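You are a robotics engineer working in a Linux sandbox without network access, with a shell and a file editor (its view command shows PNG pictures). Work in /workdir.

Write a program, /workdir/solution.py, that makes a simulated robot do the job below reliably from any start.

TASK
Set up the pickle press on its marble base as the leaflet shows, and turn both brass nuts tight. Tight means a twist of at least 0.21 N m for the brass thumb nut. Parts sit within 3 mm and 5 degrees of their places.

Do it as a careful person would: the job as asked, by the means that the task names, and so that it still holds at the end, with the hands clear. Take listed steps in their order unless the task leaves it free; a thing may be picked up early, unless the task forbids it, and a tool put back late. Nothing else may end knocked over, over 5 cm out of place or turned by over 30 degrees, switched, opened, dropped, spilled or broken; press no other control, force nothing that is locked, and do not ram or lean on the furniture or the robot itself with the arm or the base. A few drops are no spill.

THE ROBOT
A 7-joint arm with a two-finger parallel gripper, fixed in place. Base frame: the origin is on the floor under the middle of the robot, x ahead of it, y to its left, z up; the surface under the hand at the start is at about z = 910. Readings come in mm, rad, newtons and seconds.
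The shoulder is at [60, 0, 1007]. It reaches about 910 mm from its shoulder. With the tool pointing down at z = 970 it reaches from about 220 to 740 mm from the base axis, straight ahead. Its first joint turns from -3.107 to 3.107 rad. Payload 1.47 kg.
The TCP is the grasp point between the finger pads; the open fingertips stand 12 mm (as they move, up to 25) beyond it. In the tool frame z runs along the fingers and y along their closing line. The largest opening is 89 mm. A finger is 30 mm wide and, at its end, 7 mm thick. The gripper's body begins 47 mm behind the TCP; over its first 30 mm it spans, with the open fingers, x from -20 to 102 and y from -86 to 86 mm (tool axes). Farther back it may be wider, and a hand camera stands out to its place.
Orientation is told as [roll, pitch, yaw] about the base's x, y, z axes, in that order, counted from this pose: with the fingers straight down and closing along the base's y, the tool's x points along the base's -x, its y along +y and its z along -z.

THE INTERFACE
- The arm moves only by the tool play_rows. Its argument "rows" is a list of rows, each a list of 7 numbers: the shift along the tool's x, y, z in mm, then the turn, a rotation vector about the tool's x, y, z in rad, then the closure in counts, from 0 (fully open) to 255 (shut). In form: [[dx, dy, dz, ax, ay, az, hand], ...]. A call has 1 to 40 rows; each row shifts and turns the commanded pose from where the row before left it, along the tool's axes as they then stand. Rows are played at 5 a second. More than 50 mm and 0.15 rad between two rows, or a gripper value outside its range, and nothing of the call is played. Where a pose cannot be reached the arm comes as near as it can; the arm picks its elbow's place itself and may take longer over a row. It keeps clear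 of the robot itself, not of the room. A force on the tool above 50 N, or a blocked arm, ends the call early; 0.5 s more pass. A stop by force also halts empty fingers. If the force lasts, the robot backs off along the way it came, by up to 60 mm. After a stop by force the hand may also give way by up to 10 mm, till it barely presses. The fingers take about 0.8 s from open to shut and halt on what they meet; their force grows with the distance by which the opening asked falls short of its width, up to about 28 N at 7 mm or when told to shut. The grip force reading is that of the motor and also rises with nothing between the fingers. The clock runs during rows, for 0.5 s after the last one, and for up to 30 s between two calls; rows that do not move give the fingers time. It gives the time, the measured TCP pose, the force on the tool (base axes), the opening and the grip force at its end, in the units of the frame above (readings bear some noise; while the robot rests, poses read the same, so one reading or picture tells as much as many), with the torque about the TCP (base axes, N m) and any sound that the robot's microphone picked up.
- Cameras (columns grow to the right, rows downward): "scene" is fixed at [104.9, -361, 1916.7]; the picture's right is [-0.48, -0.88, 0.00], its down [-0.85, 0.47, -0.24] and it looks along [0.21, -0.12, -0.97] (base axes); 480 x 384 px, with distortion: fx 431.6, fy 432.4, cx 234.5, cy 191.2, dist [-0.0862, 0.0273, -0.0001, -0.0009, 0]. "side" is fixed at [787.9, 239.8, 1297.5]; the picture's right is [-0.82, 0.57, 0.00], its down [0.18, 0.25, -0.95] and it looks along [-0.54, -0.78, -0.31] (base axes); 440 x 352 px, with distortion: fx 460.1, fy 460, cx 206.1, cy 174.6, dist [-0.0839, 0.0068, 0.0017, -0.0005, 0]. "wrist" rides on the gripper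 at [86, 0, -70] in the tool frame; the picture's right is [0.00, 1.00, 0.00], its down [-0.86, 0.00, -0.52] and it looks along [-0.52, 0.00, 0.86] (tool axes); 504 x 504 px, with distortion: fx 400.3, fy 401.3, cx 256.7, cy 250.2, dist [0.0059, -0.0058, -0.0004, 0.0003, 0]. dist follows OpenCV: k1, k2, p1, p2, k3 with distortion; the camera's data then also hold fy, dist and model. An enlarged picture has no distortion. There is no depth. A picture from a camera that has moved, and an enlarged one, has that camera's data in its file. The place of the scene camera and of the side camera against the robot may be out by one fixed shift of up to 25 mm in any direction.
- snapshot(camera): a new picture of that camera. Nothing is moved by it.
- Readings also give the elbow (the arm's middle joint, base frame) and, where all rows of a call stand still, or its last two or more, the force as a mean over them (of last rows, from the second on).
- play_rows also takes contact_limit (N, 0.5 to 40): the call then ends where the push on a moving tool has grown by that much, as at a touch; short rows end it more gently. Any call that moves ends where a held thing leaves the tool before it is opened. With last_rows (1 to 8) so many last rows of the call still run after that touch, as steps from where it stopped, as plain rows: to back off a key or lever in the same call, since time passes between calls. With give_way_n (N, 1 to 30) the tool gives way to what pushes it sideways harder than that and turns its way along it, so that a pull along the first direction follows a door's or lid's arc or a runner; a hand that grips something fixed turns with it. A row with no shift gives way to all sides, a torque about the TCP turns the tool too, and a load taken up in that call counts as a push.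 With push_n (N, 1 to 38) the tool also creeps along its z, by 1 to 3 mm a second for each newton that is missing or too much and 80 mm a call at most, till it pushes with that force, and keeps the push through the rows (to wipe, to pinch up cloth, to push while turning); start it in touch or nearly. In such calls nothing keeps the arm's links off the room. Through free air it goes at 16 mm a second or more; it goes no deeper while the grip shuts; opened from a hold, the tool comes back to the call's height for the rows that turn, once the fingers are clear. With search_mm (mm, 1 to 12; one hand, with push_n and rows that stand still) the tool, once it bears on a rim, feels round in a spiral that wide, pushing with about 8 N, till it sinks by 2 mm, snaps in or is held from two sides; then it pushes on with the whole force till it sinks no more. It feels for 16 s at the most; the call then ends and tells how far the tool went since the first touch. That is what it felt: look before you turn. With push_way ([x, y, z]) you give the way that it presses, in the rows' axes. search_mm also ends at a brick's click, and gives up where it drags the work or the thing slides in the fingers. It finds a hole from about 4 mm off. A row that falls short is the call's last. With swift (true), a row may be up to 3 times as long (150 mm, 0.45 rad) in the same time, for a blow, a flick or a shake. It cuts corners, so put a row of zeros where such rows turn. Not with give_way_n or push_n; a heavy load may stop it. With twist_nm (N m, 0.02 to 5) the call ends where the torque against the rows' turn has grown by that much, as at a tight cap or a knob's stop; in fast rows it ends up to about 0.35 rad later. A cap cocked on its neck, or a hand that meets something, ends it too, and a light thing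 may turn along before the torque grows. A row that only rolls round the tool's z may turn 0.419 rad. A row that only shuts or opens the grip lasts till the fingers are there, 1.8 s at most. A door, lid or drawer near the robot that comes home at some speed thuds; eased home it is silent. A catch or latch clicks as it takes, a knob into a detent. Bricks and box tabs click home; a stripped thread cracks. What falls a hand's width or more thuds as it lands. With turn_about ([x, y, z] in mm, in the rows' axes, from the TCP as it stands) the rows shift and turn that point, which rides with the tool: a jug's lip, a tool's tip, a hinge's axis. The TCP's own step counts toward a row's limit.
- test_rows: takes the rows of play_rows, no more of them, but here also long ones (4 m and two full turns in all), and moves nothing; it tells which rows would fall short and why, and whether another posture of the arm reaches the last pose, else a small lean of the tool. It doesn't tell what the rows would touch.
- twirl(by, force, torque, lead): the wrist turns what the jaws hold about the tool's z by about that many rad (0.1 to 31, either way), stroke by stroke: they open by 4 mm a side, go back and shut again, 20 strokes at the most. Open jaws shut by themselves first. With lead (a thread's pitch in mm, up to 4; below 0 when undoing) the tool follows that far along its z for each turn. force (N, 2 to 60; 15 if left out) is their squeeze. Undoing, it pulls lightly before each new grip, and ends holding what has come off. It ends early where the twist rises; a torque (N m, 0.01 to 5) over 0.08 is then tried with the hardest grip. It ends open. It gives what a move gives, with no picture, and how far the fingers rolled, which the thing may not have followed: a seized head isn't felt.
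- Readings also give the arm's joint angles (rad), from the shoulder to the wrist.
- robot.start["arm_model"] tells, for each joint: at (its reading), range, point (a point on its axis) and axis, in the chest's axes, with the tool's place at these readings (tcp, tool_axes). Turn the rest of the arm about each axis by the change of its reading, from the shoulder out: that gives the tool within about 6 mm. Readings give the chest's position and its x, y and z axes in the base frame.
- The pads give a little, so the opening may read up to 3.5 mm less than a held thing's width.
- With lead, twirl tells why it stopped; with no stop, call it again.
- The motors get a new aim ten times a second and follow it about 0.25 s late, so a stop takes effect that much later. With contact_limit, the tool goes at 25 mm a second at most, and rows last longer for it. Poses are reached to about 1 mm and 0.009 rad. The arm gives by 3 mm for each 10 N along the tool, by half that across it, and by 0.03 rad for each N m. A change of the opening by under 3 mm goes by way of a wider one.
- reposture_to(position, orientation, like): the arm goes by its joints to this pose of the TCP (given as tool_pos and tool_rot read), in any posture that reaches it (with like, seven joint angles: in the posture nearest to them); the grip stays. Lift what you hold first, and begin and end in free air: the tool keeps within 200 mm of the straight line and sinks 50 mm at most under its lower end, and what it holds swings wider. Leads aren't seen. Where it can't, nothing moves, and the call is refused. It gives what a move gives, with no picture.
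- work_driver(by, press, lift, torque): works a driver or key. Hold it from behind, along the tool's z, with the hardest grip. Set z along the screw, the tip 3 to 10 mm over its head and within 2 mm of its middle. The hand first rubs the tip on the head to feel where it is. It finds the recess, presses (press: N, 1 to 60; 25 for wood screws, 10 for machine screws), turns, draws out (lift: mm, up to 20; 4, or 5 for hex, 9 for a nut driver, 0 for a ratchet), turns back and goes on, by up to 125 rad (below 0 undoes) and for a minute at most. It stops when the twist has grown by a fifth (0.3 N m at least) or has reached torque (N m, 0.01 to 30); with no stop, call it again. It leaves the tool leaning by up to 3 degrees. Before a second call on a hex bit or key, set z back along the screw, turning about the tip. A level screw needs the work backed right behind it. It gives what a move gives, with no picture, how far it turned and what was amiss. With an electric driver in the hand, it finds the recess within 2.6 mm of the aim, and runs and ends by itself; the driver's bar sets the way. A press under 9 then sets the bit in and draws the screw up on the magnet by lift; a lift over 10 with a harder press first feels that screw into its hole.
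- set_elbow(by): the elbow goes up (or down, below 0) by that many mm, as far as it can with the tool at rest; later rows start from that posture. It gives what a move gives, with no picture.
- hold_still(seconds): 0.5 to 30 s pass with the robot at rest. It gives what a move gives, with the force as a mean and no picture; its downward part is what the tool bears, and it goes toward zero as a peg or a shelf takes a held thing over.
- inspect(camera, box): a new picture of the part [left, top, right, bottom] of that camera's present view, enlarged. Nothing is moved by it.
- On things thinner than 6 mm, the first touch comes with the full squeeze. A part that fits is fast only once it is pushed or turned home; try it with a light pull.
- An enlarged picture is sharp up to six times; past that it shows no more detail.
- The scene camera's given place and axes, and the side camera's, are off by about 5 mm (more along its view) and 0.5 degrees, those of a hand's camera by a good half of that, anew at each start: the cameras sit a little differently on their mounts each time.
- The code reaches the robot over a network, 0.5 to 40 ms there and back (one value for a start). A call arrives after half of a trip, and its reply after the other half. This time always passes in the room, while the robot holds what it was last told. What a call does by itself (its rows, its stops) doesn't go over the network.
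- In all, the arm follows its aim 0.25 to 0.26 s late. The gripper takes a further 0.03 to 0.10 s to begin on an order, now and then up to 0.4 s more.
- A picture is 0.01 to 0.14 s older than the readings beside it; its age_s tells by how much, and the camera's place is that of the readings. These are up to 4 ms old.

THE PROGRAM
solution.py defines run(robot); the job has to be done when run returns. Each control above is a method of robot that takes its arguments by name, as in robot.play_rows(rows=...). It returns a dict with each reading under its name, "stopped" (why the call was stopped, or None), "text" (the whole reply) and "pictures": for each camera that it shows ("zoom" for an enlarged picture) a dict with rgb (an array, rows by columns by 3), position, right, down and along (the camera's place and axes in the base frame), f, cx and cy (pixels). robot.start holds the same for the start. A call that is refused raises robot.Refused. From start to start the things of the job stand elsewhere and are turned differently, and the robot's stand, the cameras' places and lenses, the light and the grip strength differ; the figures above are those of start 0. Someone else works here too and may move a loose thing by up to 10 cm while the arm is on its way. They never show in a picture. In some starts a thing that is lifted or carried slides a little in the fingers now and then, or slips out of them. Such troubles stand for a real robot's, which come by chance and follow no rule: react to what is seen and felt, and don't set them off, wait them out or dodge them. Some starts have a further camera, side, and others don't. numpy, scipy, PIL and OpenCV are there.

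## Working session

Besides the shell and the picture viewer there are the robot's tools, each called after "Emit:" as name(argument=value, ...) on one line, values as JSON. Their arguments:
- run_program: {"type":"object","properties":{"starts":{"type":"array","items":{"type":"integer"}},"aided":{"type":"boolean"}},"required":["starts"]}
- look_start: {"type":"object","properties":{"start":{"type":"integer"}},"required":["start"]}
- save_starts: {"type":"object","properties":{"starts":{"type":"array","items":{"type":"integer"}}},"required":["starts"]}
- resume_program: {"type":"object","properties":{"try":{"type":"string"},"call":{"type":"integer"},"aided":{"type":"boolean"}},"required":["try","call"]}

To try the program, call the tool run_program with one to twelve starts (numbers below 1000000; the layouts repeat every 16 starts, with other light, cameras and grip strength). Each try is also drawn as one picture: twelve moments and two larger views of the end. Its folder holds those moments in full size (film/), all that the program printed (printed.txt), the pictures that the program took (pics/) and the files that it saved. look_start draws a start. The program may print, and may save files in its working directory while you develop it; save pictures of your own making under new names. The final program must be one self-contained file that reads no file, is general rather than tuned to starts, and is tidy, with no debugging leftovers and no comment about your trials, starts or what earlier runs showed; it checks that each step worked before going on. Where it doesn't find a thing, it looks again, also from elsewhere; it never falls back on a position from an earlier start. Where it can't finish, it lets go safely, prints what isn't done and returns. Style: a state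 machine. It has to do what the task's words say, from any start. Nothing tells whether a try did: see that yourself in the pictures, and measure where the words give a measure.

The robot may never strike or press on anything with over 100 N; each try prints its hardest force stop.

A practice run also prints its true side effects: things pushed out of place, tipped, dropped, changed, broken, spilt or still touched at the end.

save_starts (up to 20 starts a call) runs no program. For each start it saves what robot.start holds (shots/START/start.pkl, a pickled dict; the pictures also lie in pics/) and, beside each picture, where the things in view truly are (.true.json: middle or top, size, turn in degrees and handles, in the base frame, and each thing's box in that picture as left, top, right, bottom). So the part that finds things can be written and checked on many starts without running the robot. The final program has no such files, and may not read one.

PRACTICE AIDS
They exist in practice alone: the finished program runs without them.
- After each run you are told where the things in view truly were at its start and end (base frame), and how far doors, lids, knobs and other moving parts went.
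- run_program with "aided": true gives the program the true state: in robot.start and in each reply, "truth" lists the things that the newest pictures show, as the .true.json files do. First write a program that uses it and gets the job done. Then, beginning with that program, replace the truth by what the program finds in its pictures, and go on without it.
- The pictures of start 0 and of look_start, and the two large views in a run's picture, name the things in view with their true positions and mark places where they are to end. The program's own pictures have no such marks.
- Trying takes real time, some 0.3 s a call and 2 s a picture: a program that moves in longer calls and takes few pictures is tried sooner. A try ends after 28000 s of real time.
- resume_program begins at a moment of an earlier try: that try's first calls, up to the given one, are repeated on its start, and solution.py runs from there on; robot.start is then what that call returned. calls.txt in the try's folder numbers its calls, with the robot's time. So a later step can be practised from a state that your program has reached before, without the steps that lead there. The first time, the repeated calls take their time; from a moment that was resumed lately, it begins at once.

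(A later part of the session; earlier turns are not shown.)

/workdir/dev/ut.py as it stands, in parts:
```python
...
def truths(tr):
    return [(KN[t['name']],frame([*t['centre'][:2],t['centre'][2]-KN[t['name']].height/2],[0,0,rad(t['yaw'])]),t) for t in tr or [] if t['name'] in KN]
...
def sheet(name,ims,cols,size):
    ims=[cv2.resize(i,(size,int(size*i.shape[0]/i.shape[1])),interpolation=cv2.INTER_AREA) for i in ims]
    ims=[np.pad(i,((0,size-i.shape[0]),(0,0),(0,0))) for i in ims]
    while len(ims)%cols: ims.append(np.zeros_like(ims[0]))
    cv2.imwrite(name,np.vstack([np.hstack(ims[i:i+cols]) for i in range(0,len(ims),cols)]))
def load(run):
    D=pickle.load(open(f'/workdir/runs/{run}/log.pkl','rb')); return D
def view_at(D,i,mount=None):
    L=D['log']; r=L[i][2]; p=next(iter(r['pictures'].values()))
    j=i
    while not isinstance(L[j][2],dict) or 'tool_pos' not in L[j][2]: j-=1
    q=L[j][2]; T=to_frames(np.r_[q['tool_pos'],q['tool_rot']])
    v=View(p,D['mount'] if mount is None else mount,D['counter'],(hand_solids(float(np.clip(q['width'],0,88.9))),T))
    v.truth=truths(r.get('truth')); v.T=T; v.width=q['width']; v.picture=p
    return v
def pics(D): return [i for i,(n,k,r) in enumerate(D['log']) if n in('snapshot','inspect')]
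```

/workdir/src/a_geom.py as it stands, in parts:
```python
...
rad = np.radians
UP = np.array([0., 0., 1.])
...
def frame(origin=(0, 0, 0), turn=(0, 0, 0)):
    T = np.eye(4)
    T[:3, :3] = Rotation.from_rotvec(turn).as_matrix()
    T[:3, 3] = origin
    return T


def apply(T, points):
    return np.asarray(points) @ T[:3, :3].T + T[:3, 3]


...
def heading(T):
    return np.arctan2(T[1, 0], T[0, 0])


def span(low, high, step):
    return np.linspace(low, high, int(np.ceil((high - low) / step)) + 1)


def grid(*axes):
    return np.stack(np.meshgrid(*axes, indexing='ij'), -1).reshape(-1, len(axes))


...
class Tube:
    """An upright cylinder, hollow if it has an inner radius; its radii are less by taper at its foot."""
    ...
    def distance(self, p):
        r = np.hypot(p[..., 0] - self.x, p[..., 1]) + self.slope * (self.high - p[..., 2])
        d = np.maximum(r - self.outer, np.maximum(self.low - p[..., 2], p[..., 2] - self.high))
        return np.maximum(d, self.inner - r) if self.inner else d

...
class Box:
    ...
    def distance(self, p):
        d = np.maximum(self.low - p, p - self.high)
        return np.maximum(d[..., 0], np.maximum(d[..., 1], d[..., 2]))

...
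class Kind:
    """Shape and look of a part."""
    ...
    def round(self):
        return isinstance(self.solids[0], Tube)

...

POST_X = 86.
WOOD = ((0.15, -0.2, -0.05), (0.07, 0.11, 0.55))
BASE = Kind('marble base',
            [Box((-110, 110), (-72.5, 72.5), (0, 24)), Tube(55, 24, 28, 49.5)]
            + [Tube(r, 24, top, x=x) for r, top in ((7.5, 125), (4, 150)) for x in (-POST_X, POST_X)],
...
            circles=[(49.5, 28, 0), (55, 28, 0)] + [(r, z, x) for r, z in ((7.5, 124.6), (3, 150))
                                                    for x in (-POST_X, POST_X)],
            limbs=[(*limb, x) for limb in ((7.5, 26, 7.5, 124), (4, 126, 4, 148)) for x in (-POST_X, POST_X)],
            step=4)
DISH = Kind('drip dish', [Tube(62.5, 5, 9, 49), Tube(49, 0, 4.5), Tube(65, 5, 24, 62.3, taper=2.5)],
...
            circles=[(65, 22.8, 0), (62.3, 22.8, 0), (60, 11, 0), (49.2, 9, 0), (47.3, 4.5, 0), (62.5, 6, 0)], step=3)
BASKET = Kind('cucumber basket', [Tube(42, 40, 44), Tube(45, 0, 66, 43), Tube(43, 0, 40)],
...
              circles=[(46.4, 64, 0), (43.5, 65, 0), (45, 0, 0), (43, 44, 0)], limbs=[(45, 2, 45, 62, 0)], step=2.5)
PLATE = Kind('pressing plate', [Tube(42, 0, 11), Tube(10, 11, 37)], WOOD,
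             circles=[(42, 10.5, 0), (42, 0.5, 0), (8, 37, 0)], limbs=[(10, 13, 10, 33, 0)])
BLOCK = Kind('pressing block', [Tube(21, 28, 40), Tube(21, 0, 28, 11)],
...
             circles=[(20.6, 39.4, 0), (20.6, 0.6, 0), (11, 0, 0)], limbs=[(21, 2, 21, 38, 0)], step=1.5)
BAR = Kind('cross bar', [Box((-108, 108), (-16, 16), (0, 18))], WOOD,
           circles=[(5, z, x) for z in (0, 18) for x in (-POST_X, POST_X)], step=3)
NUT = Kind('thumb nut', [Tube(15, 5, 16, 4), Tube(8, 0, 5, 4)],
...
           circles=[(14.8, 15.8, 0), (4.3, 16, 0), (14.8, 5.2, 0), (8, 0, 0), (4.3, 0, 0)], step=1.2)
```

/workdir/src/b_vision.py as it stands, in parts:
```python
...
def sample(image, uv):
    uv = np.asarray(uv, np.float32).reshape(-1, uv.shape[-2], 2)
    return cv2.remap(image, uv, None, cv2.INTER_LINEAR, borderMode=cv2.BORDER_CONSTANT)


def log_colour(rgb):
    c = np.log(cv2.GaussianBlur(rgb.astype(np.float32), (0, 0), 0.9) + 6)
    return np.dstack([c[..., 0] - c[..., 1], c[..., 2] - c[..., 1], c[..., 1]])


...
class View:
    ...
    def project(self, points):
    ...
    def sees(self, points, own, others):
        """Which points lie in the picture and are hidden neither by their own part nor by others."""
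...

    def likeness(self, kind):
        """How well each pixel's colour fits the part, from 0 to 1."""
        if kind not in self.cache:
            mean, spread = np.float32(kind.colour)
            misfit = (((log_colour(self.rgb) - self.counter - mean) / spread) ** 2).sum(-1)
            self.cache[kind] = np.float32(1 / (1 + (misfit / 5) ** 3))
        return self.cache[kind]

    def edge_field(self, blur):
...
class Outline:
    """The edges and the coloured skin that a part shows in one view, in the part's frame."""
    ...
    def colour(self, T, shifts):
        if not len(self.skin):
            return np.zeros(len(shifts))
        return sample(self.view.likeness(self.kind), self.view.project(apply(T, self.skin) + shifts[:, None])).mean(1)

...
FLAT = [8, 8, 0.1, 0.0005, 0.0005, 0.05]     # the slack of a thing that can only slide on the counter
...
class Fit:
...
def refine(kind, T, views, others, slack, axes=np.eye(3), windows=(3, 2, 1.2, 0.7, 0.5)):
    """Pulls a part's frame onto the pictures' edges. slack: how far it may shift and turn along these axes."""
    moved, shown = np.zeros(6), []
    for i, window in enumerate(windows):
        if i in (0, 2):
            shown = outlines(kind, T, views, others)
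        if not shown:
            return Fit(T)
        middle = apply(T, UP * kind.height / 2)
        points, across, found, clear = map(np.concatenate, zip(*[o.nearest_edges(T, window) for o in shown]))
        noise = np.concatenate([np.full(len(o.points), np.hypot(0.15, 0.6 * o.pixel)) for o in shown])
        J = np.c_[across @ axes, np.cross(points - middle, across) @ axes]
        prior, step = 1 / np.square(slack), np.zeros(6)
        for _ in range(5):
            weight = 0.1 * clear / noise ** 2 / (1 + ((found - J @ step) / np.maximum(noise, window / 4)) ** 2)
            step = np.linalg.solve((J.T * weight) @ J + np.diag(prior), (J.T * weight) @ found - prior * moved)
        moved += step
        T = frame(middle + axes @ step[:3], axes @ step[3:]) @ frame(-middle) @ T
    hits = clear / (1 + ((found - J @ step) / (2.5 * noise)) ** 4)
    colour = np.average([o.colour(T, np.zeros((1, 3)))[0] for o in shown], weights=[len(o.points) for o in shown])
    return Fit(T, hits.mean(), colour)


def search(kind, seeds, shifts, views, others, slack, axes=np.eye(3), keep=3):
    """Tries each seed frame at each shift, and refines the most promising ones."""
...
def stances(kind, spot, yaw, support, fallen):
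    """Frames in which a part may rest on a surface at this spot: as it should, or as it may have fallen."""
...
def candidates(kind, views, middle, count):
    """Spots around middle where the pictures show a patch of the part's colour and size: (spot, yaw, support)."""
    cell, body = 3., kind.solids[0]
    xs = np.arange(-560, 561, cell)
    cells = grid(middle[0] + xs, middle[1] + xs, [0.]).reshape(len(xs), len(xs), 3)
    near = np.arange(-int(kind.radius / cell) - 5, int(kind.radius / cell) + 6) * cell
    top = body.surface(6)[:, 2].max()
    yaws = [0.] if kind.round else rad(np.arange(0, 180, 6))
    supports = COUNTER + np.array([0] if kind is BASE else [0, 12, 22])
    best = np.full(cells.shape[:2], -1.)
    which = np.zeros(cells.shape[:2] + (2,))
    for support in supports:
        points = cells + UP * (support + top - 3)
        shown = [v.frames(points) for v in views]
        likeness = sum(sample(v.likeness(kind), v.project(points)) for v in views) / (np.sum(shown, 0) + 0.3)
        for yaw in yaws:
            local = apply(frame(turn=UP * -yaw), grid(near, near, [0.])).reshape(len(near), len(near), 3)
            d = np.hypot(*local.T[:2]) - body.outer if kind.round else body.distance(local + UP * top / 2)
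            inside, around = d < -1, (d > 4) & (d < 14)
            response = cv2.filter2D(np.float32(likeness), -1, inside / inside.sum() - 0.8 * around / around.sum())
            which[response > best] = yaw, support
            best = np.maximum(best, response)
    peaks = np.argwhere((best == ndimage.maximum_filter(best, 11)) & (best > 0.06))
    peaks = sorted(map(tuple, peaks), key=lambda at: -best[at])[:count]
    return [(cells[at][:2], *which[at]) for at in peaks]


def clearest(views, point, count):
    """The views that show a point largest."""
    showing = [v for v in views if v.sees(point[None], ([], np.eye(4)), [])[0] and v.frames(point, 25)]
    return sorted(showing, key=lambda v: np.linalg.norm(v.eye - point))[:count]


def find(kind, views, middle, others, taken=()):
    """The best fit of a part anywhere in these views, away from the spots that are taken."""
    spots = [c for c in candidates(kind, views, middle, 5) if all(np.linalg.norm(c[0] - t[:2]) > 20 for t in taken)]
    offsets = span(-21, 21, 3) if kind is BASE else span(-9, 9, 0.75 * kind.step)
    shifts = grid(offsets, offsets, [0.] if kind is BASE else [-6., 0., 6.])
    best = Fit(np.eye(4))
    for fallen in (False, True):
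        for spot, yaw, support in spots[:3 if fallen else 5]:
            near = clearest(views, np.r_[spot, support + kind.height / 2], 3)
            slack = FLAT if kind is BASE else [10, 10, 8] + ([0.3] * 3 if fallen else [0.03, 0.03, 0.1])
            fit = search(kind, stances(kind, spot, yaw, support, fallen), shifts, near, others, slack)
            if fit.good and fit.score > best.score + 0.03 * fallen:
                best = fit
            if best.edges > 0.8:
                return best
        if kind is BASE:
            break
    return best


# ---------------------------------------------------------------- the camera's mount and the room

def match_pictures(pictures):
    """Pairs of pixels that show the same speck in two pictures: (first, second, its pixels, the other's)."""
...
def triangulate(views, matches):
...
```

```bash
cd /workdir && python - <<'E'
s=open('src/a_geom.py').read()
i=s.index("POST_X = 86.")
s=s[:i]+'''POST_X = 86.
WOOD = ((0.15, -0.2, -0.05), (0.07, 0.11, 0.55))
BASE = Kind('marble base',
            [Box((-109.8, 109.8), (-72.4, 72.4), (2, 23.5)), Tube(55, 23.5, 28, 49.5)]
            + [Tube(r, 23.5, top, x=x) for r, top in ((7.5, 125), (4, 150)) for x in (-POST_X, POST_X)],
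            ((-0.11, 0.14, 0.4), (0.06, 0.07, 0.5)),
            circles=[(49.4, 27.8, 0), (55.2, 28, 0)] + [(r, z, x) for r, z in ((7.4, 124.8), (3.1, 150))
                                                        for x in (-POST_X, POST_X)],
            limbs=[(*limb, x) for limb in ((7.45, 26, 7.45, 124), (3.95, 126, 3.95, 148)) for x in (-POST_X, POST_X)],
            step=4)
DISH = Kind('drip dish', [Tube(62.5, 4.7, 9.2, 49), Tube(48, 0, 4.7), Tube(65, 4.7, 24, 62, taper=2.7)],
            ((-0.34, 0.39, -0.1), (0.11, 0.12, 0.6)),
            circles=[(64.8, 23.2, 0), (61.9, 23.4, 0), (59.9, 11.2, 0), (49, 9.2, 0), (47.1, 4.7, 0), (62.2, 4.8, 0)],
            step=3)
BASKET = Kind('cucumber basket', [Tube(43, 40, 44), Tube(45.1, 0, 66, 43.4), Tube(44, 0, 40)],
              ((-0.21, -0.2, 0.35), (0.06, 0.12, 0.5)),
              circles=[(46.4, 64.3, 0), (43.5, 65.2, 0), (45.1, 0.9, 0), (43.3, 44, 0)],
              limbs=[(45.1, 2, 45.1, 62, 0)], step=2.5)
PLATE = Kind('pressing plate', [Tube(42, 0, 11), Tube(10, 11, 37)], WOOD,
             circles=[(41.9, 10.7, 0), (42, 1.7, 0), (8, 37, 0)], limbs=[(10, 13, 10, 33, 0)])
BLOCK = Kind('pressing block', [Tube(21, 28, 40), Tube(21, 0, 28, 11)],
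             ((-0.46, -0.15, -0.45), (0.13, 0.11, 0.5)),
             circles=[(20.7, 39.3, 0), (20.8, 0.3, 0), (11, 0, 0)], limbs=[(21, 2, 21, 38, 0)], step=1.5)
BAR = Kind('cross bar', [Box((-107.8, 107.8), (-15.9, 15.9), (0.2, 17.9))], WOOD,
           circles=[(4.95, z, x) for z in (0.2, 17.9) for x in (-POST_X, POST_X)], step=3)
NUT = Kind('thumb nut', [Tube(15, 6, 16, 4.2), Tube(8, 0, 6, 4.2)],
           ((0.15, -0.75, -0.1), (0.14, 0.28, 0.8)),
           circles=[(14.65, 16, 0), (4.5, 16, 0), (14.75, 6.1, 0), (8, 0, 0), (4.5, 0, 0)], step=1.2)
'''
open('src/a_geom.py','w').write(s)
E
cat > /tmp/a.py <<'E'
exec(open('/workdir/dev/ut.py').read())
ims=[]
for run in ('018_start2','018_start3'):
    D=load(run)
    for i in pics(D)[:8]:
        v=view_at(D,i); ims.append(v.rgb[:,:,::-1])
sheet('/workdir/o.png',ims,4,450)
for run in ('018_start0','018_start1','018_start2','018_start3','019_start16','019_start18','019_start21','019_start28'):
    D=load(run); V=[view_at(D,i) for i in pics(D)[:8]]
    t=time.time(); m=match_pictures([v.picture for v in V]); C=triangulate(V,m); 
    n,o=(np.array([.7071,.7071,0]),-448+50*(run[-2:]=='21')) if run[-2:]!='28' else (np.array([0,1,0]),-398)
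    w=abs(C@n-o)<5
    print(run,len(C),'wall',[(w&(C[:,2]>910+h)).sum() for h in (25,50,85)],'other',[(~w&(C[:,2]>910+h)).sum() for h in (25,50,85)],round(time.time()-t,1))
E
python /tmp/a.py | sed 's/np.int64//g'
```

```text
018_start0 10551 wall [(83), (68), (29)] other [(205), (101), (23)] 6.5
018_start1 10893 wall [(121), (97), (45)] other [(295), (172), (25)] 6.4
018_start2 9197 wall [(90), (79), (43)] other [(245), (118), (13)] 6.4
018_start3 10028 wall [(79), (71), (35)] other [(255), (152), (23)] 6.5
019_start16 11052 wall [(66), (49), (25)] other [(344), (155), (28)] 7.8
019_start18 8577 wall [(40), (37), (19)] other [(233), (132), (6)] 6.0
019_start21 8021 wall [(44), (35), (16)] other [(244), (69), (13)] 5.6
019_start28 7618 wall [(82), (70), (45)] other [(391), (180), (21)] 7.1
```

View /workdir/o.png

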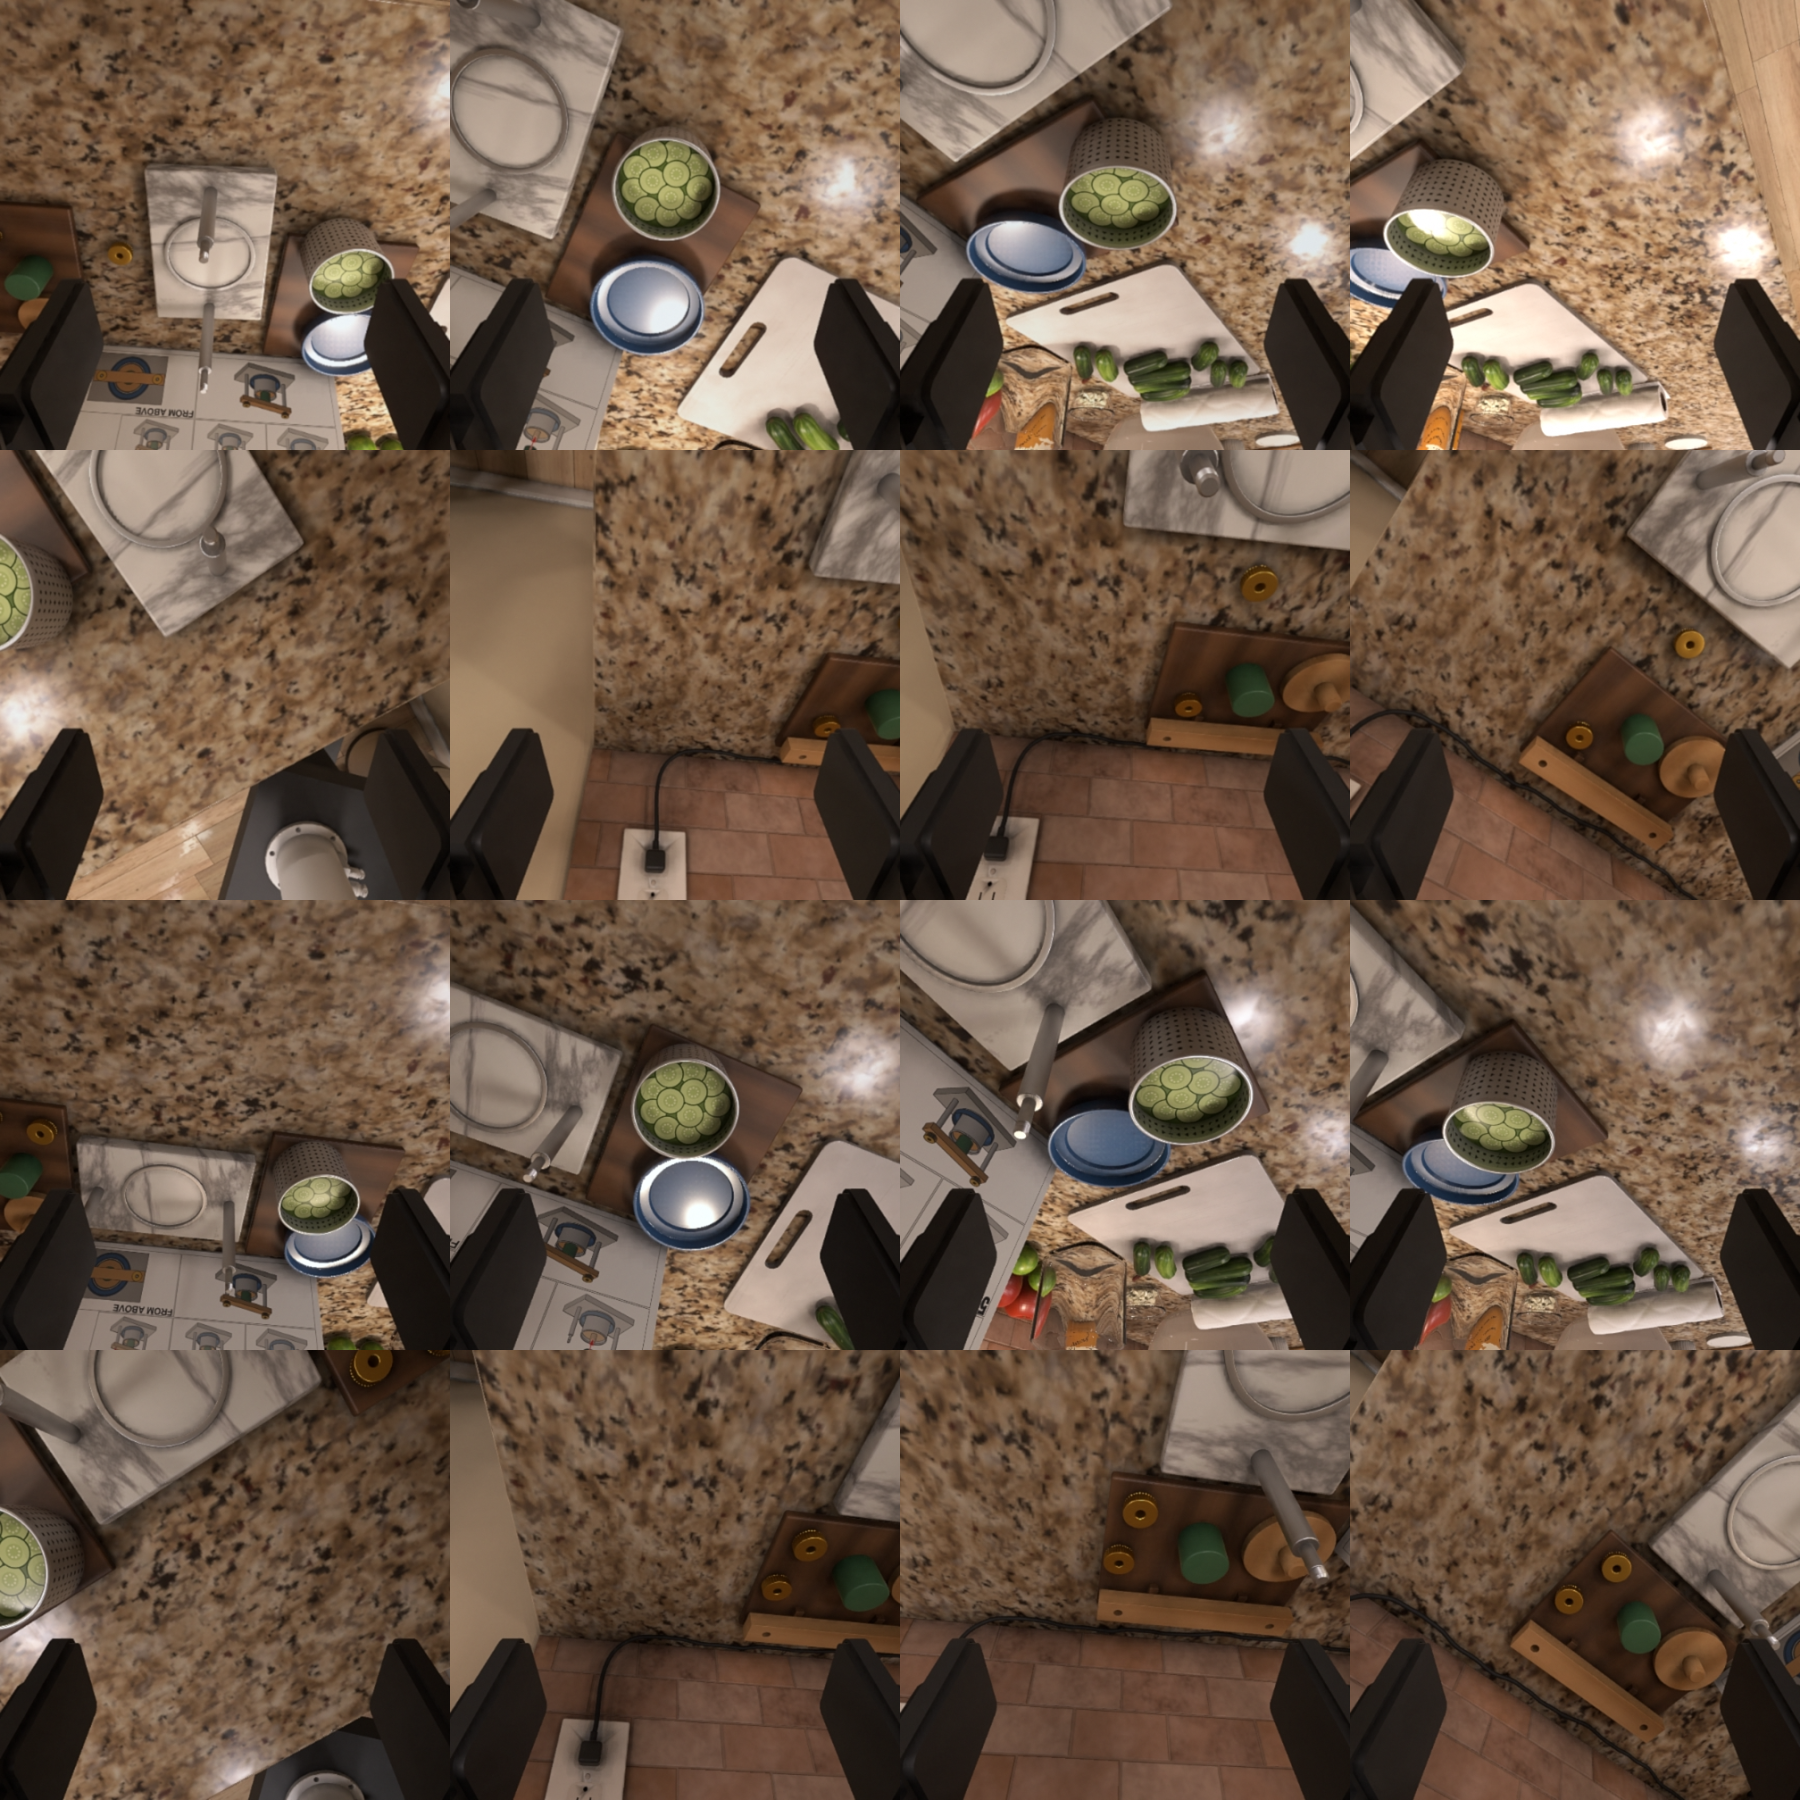

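```bash
cd /workdir && cat > dev/t6.py <<'E'
exec(open('/workdir/dev/ut.py').read())
S={}
for run in sys.argv[1:]:
    D=load(run); P=pics(D); row={}
    for n,i in enumerate(P):
        v=view_at(D,i); C=log_colour(v.rgb)-v.counter
        for k,T,t in v.truth:
            if t['tilt']>1: continue
            o=Outline(k,T,v,[(a.solids,b) for a,b,_ in v.truth if b is not T])
            p=o.skin[k.solids[0].distance(o.skin+[0,0,1.])>0.5] if len(o.skin) else o.skin
            if len(p)>5:
                uv=v.project(apply(T,p*[.85,.85,1]))[None]; c=sample(C,uv)[0]; S.setdefault((k.name,n<8),[]).append(c); row.setdefault(k.name,[]).append(c) if n<8 else 0
        if n<8:
            for t in D['log'][i][2]['truth']:
                if t['name']=='bar board':
                    p=apply(frame([*t['centre'][:2],922],UP*rad(t['yaw'])),grid(span(-80,60,8),span(-100,100,8),[0.])); p=p[v.sees(p,([],np.eye(4)),[(a.solids,b) for a,b,_ in v.truth])]
                    if len(p): c=sample(C,v.project(p)[None])[0]; S.setdefault(('board',True),[]).append(c); row.setdefault('board',[]).append(c)
                if t['name']=='blender plug':
                    u=np.array([np.cos(rad(t['yaw'])),np.sin(rad(t['yaw'])),0]); p=np.array(t['centre'])-np.outer(span(100,400,5),u*np.sign(-u[0]+1e-3))-UP*80; p=p[v.sees(p,([],np.eye(4)),[])]
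                    if len(p): S.setdefault(('tile',True),[]).append(sample(C,v.project(p)[None])[0])
            S.setdefault(('all',True),[]).append(C[:250:9,::9].reshape(-1,3))
    print(run,D['counter'],{k.split()[-1]:np.round(np.median(np.vstack(c),0),2).tolist().__repr__()[:0]+'%.2f %.2f %.1f'%tuple(np.median(np.vstack(c),0)) for k,c in row.items()})
for k in sorted(S):
    c=np.vstack(S[k]); print(k,len(c),*[np.percentile(c[:,j],[5,25,50,75,95]) for j in range(3)])
pickle.dump({k:np.vstack(c) for k,c in S.items()},open('/tmp/col.pkl','wb'))
E
python dev/t6.py 018_start1 018_start3 019_start16 019_start18 019_start21 019_start28
```

```text
018_start1 [ 0.36 -0.29  4.51] {'base': '-0.14 0.17 0.6', 'dish': '-0.29 0.38 0.3', 'basket': '-0.24 -0.16 0.7', 'plate': '0.17 -0.26 0.0', 'board': '0.20 -0.18 -0.8', 'block': '-0.46 -0.17 -0.2', 'bar': '0.16 -0.23 -0.0', 'nut': '0.26 -0.94 -0.3'}
018_start3 [ 0.24 -0.25  4.28] {'base': '-0.13 0.16 0.6', 'dish': '-0.28 0.37 0.3', 'basket': '-0.23 -0.19 0.6', 'plate': '0.16 -0.27 0.0', 'block': '-0.50 -0.17 -0.1', 'nut': '0.23 -0.92 -0.3', 'board': '0.20 -0.19 -0.7', 'bar': '0.15 -0.23 0.1'}
019_start16 [ 0.27 -0.26  4.27] {'base': '-0.12 0.16 0.5', 'dish': '-0.33 0.42 0.3', 'basket': '-0.24 -0.18 0.7', 'plate': '0.17 -0.28 -0.0', 'block': '-0.49 -0.17 -0.1', 'nut': '0.26 -0.99 -0.3', 'board': '0.21 -0.20 -0.8', 'bar': '0.16 -0.23 0.0'}
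019_start18 [ 0.32 -0.3   4.24] {'base': '-0.14 0.17 0.6', 'dish': '-0.30 0.41 0.2', 'basket': '-0.23 -0.19 0.6', 'plate': '0.16 -0.27 0.0', 'block': '-0.51 -0.17 -0.1', 'nut': '0.24 -0.86 -0.3', 'bar': '0.15 -0.22 0.1', 'board': '0.21 -0.20 -0.7'}
019_start21 [ 0.28 -0.29  4.29] {'base': '-0.13 0.17 0.6', 'dish': '-0.34 0.43 0.1', 'basket': '-0.24 -0.13 0.7', 'plate': '0.15 -0.26 0.1', 'block': '-0.50 -0.17 -0.1', 'nut': '0.24 -0.96 -0.3', 'board': '0.20 -0.18 -0.7', 'bar': '0.15 -0.23 0.1'}
019_start28 [ 0.29 -0.28  4.47] {'base': '-0.14 0.17 0.6', 'dish': '-0.30 0.39 0.4', 'basket': '-0.24 -0.18 0.7', 'plate': '0.16 -0.26 0.1', 'block': '-0.50 -0.16 -0.1', 'bar': '0.14 -0.23 0.1', 'nut': '0.24 -0.93 -0.3', 'board': '0.20 -0.17 -0.7'}
('all', True) 75264 [-0.15 -0.09 -0.01  0.03  0.12] [-0.14 -0.04  0.01  0.1   0.18] [-0.6  -0.01  0.22  0.44  0.75]
('board', True) 5273 [0.15 0.18 0.2  0.22 0.26] [-0.3  -0.22 -0.18 -0.15 -0.09] [-1.17 -0.9  -0.74 -0.6  -0.43]
('cross bar', False) 4183 [-0.01  0.06  0.12  0.15  0.2 ] [-0.3  -0.22 -0.17 -0.07  0.06] [-0.38  0.08  0.27  0.44  0.67]
('cross bar', True) 2044 [0.12 0.14 0.15 0.17 0.2 ] [-0.29 -0.25 -0.23 -0.21 -0.16] [-0.19 -0.01  0.08  0.16  0.24]
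('cucumber basket', False) 4515 [-0.35 -0.25 -0.23 -0.22 -0.18] [-0.55 -0.28 -0.21 -0.18 -0.06] [-0.18  0.29  0.56  0.73  0.93]
('cucumber basket', True) 2750 [-0.29 -0.25 -0.24 -0.23 -0.2 ] [-0.29 -0.22 -0.18 -0.12  0.09] [-0.01  0.47  0.66  0.8   1.  ]
('drip dish', False) 4782 [-0.59 -0.47 -0.34 -0.2  -0.07] [0.08 0.28 0.43 0.52 0.57] [-0.88 -0.38 -0.11  0.11  0.46]
('drip dish', True) 1461 [-0.5  -0.39 -0.31 -0.26 -0.21] [0.27 0.34 0.4  0.48 0.54] [-0.71 -0.1   0.25  0.49  0.97]
('marble base', False) 7790 [-0.4  -0.15 -0.12 -0.09  0.05] [-0.11  0.13  0.16  0.19  0.47] [-0.92 -0.17  0.18  0.5   0.76]
('marble base', True) 6096 [-0.15 -0.14 -0.13 -0.12 -0.1 ] [0.14 0.16 0.17 0.17 0.19] [0.09 0.4  0.58 0.7  0.8 ]
('pressing block', False) 3610 [-0.54 -0.47 -0.41 -0.34 -0.2 ] [-0.22 -0.16 -0.14 -0.08  0.1 ] [-0.53 -0.38 -0.03  0.13  0.43]
('pressing block', True) 2110 [-0.54 -0.51 -0.5  -0.47 -0.35] [-0.19 -0.18 -0.17 -0.16 -0.14] [-0.27 -0.18 -0.11 -0.07 -0.  ]
('pressing plate', False) 6217 [-0.01  0.08  0.12  0.14  0.19] [-0.32 -0.24 -0.2  -0.14  0.  ] [-0.76 -0.2   0.06  0.25  0.45]
('pressing plate', True) 2369 [0.11 0.14 0.16 0.18 0.21] [-0.35 -0.29 -0.26 -0.23 -0.2 ] [-0.36 -0.07  0.04  0.13  0.26]
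('thumb nut', False) 7535 [-0.24  0.04  0.13  0.26  0.33] [-1.11 -0.98 -0.7  -0.56 -0.11] [-0.76 -0.36  0.13  0.66  1.16]
('thumb nut', True) 3971 [0.14 0.21 0.25 0.28 0.32] [-1.09 -1.01 -0.94 -0.82 -0.62] [-0.75 -0.38 -0.28 -0.18  0.  ]
('tile', True) 847 [0.06 0.08 0.09 0.11 0.13] [-0.    0.01  0.03  0.04  0.05] [-0.16 -0.05  0.02  0.09  0.19]
```

```bash
cd /workdir && python - <<'E'
s=open('src/a_geom.py').read()
s=s.replace("WOOD = ((0.15, -0.2, -0.05), (0.07, 0.11, 0.55))","WOOD = ((0.15, -0.235, 0.1), (0.045, 0.06, 0.3))")
s=s.replace("((-0.11, 0.14, 0.4), (0.06, 0.07, 0.5))","((-0.13, 0.165, 0.45), (0.035, 0.04, 0.4))")
s=s.replace("((-0.34, 0.39, -0.1), (0.11, 0.12, 0.6))","((-0.37, 0.42, 0.), (0.11, 0.09, 0.55))")
s=s.replace("((-0.21, -0.2, 0.35), (0.06, 0.12, 0.5))","((-0.24, -0.2, 0.5), (0.045, 0.09, 0.4))")
s=s.replace("((-0.46, -0.15, -0.45), (0.13, 0.11, 0.5))","((-0.46, -0.15, -0.2), (0.09, 0.07, 0.45))")
s=s.replace("((0.15, -0.75, -0.1), (0.14, 0.28, 0.8))","((0.19, -0.84, 0.), (0.1, 0.19, 0.6))")
open('src/a_geom.py','w').write(s)
s=open('src/b_vision.py').read()
s=s.replace('''    def likeness(self, kind):
        """How well each pixel's colour fits the part, from 0 to 1."""
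        if kind not in self.cache:
            mean, spread = np.float32(kind.colour)
            misfit = (((log_colour(self.rgb) - self.counter - mean) / spread) ** 2).sum(-1)
            self.cache[kind] = np.float32(1 / (1 + (misfit / 5) ** 3))
        return self.cache[kind]
''','''    def likeness(self, kind, tolerance):
        """How well each pixel's colour fits the part, from 0 to 1."""
        if (kind, tolerance) not in self.cache:
            mean, spread = np.float32(kind.colour)
            misfit = (((log_colour(self.rgb) - self.counter - mean) / spread / tolerance) ** 2).sum(-1)
            self.cache[kind, tolerance] = np.float32(1 / (1 + misfit ** 3))
        return self.cache[kind, tolerance]
''')
s=s.replace("self.view.likeness(self.kind)","self.view.likeness(self.kind, 3.2)").replace("v.likeness(kind)","v.likeness(kind, 2.2)")
s=s.replace("return Fit(T, hits.mean(), colour)","return Fit(T, hits.sum() / (len(hits) + 8), colour)")
old=s[s.index("def find(kind"):s.index("# ---------------------------------------------------------------- the camera's mount")]
new='''def find(kind, views, middle, others, taken=(), may_have_fallen=False):
    """The best fit of a part anywhere in these views, away from the spots that are taken."""
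    spots = [c for c in candidates(kind, views, middle, 5) if all(np.linalg.norm(c[0] - t[:2]) > 20 for t in taken)]
    reach = {BASE: (21, 21), BAR: (51, 9)}.get(kind, (9, 9))
    shifts = grid(*[span(-r, r, 0.75 * kind.step) for r in reach], [0.] if kind is BASE else [-6., 0., 6.])
    best = Fit(np.eye(4))
    for fallen in (False, True)[:1 + may_have_fallen]:
        for spot, yaw, support in spots[:3 if fallen else 5]:
            near = clearest(views, np.r_[spot, support + kind.height / 2], 4)
            slack = FLAT if kind is BASE else [10, 10, 8] + ([0.3] * 3 if fallen else [0.01, 0.01, 0.1])
            fit = search(kind, stances(kind, spot, yaw, support, fallen), apply(frame(turn=UP * yaw), shifts), near,
                         others, slack)
            if fit.good and fit.score > best.score + 0.03 * fallen:
                best = fit
            if best.edges > 0.75 and not may_have_fallen:
                return best
    return best


'''
s=s.replace(old,new)
open('src/b_vision.py','w').write(s)
E
cat > dev/t7.py <<'E'
# survey evaluation
exec(open('/workdir/dev/ut.py').read())
for run in sys.argv[1:]:
    D=load(run); L=D['log']; tr=truths(L[0][2]['truth'])
    P=[i for i in pics(D)]; n=next(j for j,i in enumerate(P) if L[i][0]=='inspect' or view_at(D,i).width<80); V=[view_at(D,i) for i in P[:n]]
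    known=[]; out=[]; mid=tr[0][1][:3,3]
    for k in (BASE,DISH,BASKET,PLATE,BLOCK,BAR,NUT,NUT):
        t=time.time(); oth=[(a.solids,b) for a,b in known]
        f=find(k,V,mid,oth,[apply(b,UP*8) for a,b in known if a is k]); known.append((k,f.T))
        T=min((T for a,T,_ in tr if a is k),key=lambda T:np.linalg.norm(T[:3,3]-f.T[:3,3]))
        dy=lambda A:np.degrees((heading(A)-heading(T)+np.pi/2)%np.pi-np.pi/2)
        out.append(f"{k.name.split()[-1]} e{f.edges:.2f} c{f.colour:.2f} {np.round(f.T[:3,3]-T[:3,3],1)}"+('' if k.round else f' y{dy(f.T):.2f}')+f' {time.time()-t:.0f}s')
    T=tr[0][1]; f=refine(BASE,known[0][1],V,[(a.solids,b) for a,b in known[1:]],FLAT,windows=(1.5,1,.7,.5))
    print(run,' | '.join(out),'\n    base all',f.T[:3,3]-T[:3,3],round(dy(f.T),2),round(f.edges,2),'planes',[(np.round(n,3),round(d)) for n,d in D['planes']],flush=True)
E
(python dev/t7.py 018_start0 018_start1 018_start2 018_start3 > /tmp/f1.txt & python dev/t7.py 019_start16 019_start18 019_start21 019_start28 > /tmp/f2.txt; wait); cat /tmp/f1.txt /tmp/f2.txt; grep -h 'oracle' runs/019*/trace.txt | python -c "
import sys,re
for l in sys.stdin:
    m=[float(x) for x in l.split('moved')[1].strip(' []\n').split()]
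    if max(map(abs,m))>2: print(l[:150].rstrip())"
```

```text
018_start0 base e0.79 c0.90 [ 1.7 -0.5 -2. ] y0.13 3s | dish e0.84 c0.72 [ 1.5 -0.6 -0.1] 2s | basket e0.61 c0.84 [ 4.4 -1.6  3.1] 3s | plate e0.90 c0.84 [ 0.3 -1.  -0.3] 2s | block e0.96 c0.84 [ 0.9 -0.9 -0.3] 2s | bar e0.93 c0.94 [-0.2 -0.8 -0.6] y-0.11 6s | nut e0.94 c0.94 [ 1.   0.2 -0.8] 2s | nut e0.92 c0.92 [ 0.6 -0.2 -0.9] 2s 
    base all [ 1.03 -0.29 -1.86] -0.05 0.79 planes [(array([0.71, 0.7 , 0.  ]), -448), (array([-0.68,  0.67,  0.3 ]), -432)]
018_start1 base e0.78 c0.89 [ 3.1 -0.5 -2. ] y0.52 2s | dish e0.85 c0.75 [ 1.8 -0.2 -0.5] 2s | basket e0.62 c0.87 [ 3.9 -1.8  3.1] 3s | plate e0.89 c0.88 [ 1.3 -0.3  0.1] 2s | block e0.94 c0.85 [ 1.3 -0.9 -0.8] 2s | bar e0.93 c0.93 [ 0.5 -0.8 -1.1] y0.45 5s | nut e0.87 c0.91 [ 1.1  0.3 -1.1] 1s | nut e0.91 c0.91 [ 1.5  0.4 -1.1] 1s 
    base all [ 1.66  0.05 -1.87] 0.02 0.76 planes [(array([0.71, 0.71, 0.  ]), -448), (array([-0.68,  0.65,  0.34]), -402)]
018_start2 base e0.74 c0.93 [ 0.1 -0.4 -1.9] y-0.41 2s | dish e0.83 c0.72 [-0.1 -0.1 -0. ] 2s | basket e0.67 c0.86 [1.6 2.1 1.7] 3s | plate e0.88 c0.81 [-0.2  0.3  0.6] 2s | block e0.97 c0.85 [-0.3 -0.1  0.2] 1s | bar e0.93 c0.96 [-0.8  0.8 -0.1] y0.48 4s | nut e0.89 c0.85 [-0.   0.8 -0.9] 1s | nut e0.89 c0.91 [ 0.1  1.1 -0.3] 1s 
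    base all [-0.03 -0.11 -1.84] -0.4 0.73 planes [(array([ 0.71,  0.7 , -0.  ]), -448), (array([-0.62,  0.72,  0.3 ]), -427)]
018_start3 base e0.79 c0.89 [ 2.1 -0.4 -2. ] y0.56 2s | dish e0.60 c0.65 [-0.  -1.5  2.9] 3s | basket e0.87 c0.86 [-0.3  0.5  0.5] 2s | plate e0.89 c0.82 [0.2 0.3 0.4] 1s | block e0.96 c0.84 [0.6 0.6 0.2] 2s | bar e0.94 c0.96 [ 0.1  0.8 -0.1] y-0.01 4s | nut e0.92 c0.94 [ 0.8  1.4 -0.5] 2s | nut e0.93 c0.94 [ 1.   1.  -0.6] 1s 
    base all [ 0.67  0.13 -1.89] 0.0 0.78 planes [(array([-0.68,  0.66,  0.31]), -427)]
019_start16 base e0.80 c0.91 [ 1.   0.7 -1.9] y0.07 3s | dish e0.82 c0.71 [0.8 0.5 0.5] 2s | basket e0.62 c0.85 [ 3.2 -0.6  3.7] 3s | plate e0.89 c0.86 [0.1 1.  0.5] 2s | block e0.96 c0.85 [ 0.7  0.6 -0. ] 2s | bar e0.93 c0.94 [-0.2  1.1 -0.2] y-0.25 6s | nut e0.92 c0.94 [ 0.9  1.6 -0.7] 2s | nut e0.91 c0.92 [ 0.6  1.6 -0.5] 2s 
    base all [ 0.75  0.88 -1.84] -0.06 0.79 planes [(array([-0.67,  0.67,  0.33]), -403), (array([0.71, 0.71, 0.  ]), -448)]
019_start18 base e0.77 c0.92 [ 1.6 -0.2 -2. ] y-0.45 3s | dish e0.85 c0.72 [ 1.8 -0.1 -0.6] 2s | basket e0.82 c0.83 [0.7 1.2 1.5] 2s | plate e0.84 c0.86 [ 0.9  0.2 -0.6] 1s | block e0.96 c0.84 [ 0.8 -0.  -0.8] 1s | bar e0.57 c0.91 [ -3.5  -9.8 -17.4] y0.43 8s | nut e0.89 c0.84 [ 1.3  1.  -1.6] 2s | nut e0.89 c0.90 [ 1.   1.1 -1.4] 2s 
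    base all [ 1.29  0.17 -1.94] -0.44 0.75 planes [(array([ 0.71,  0.7 , -0.  ]), -443)]
019_start21 base e0.80 c0.90 [ 0.1 -1.1 -1.9] y-0.15 3s | dish e0.88 c0.73 [-0.6 -0.7  0.5] 2s | basket e0.55 c0.83 [401.5 149.6  -5.9] 3s | plate e0.89 c0.88 [-0.2 -0.1  0.4] 1s | block e0.95 c0.83 [-0.2 -0.4 -0.1] 1s | bar e0.95 c0.93 [-0.3 -0.6 -0. ] y-0.00 5s | nut e0.93 c0.93 [-0.6 -0.  -0.7] 1s | nut e0.92 c0.92 [-0.1 -0.7 -0.9] 2s 
    base all [ 0.05 -1.26 -1.86] -0.03 0.8 planes [(array([0.71, 0.7 , 0.  ]), -398), (array([-0.67,  0.68,  0.3 ]), -393)]
019_start28 base e0.75 c0.91 [-0.2  0.5 -1.9] y0.13 3s | dish e0.79 c0.70 [-0.8  0.4 -0.5] 2s | basket e0.61 c0.87 [-2.6  2.9  2.7] 2s | plate e0.84 c0.85 [-1.1  0.4  0.9] 2s | block e0.96 c0.86 [-0.7  0.1  0.7] 2s | bar e0.55 c0.96 [  6.4 -11.   -9.3] y0.98 15s | nut e0.91 c0.91 [-1.   0.4 -0.3] 2s | nut e0.90 c0.94 [-1.1  0.5  0.1] 2s 
    base all [-0.54  0.32 -1.81] 0.11 0.76 planes [(array([0., 1., 0.]), -399), (array([-0.94,  0.  ,  0.33]), -311)]
175 235.5    oracle cross bar [ 195. -345.  919.] yaw 3.0 tilt 0.0 ERR [0. 0. 0.] (yaw 3 tilt 0) moved [ 1.  0. -5.]
```

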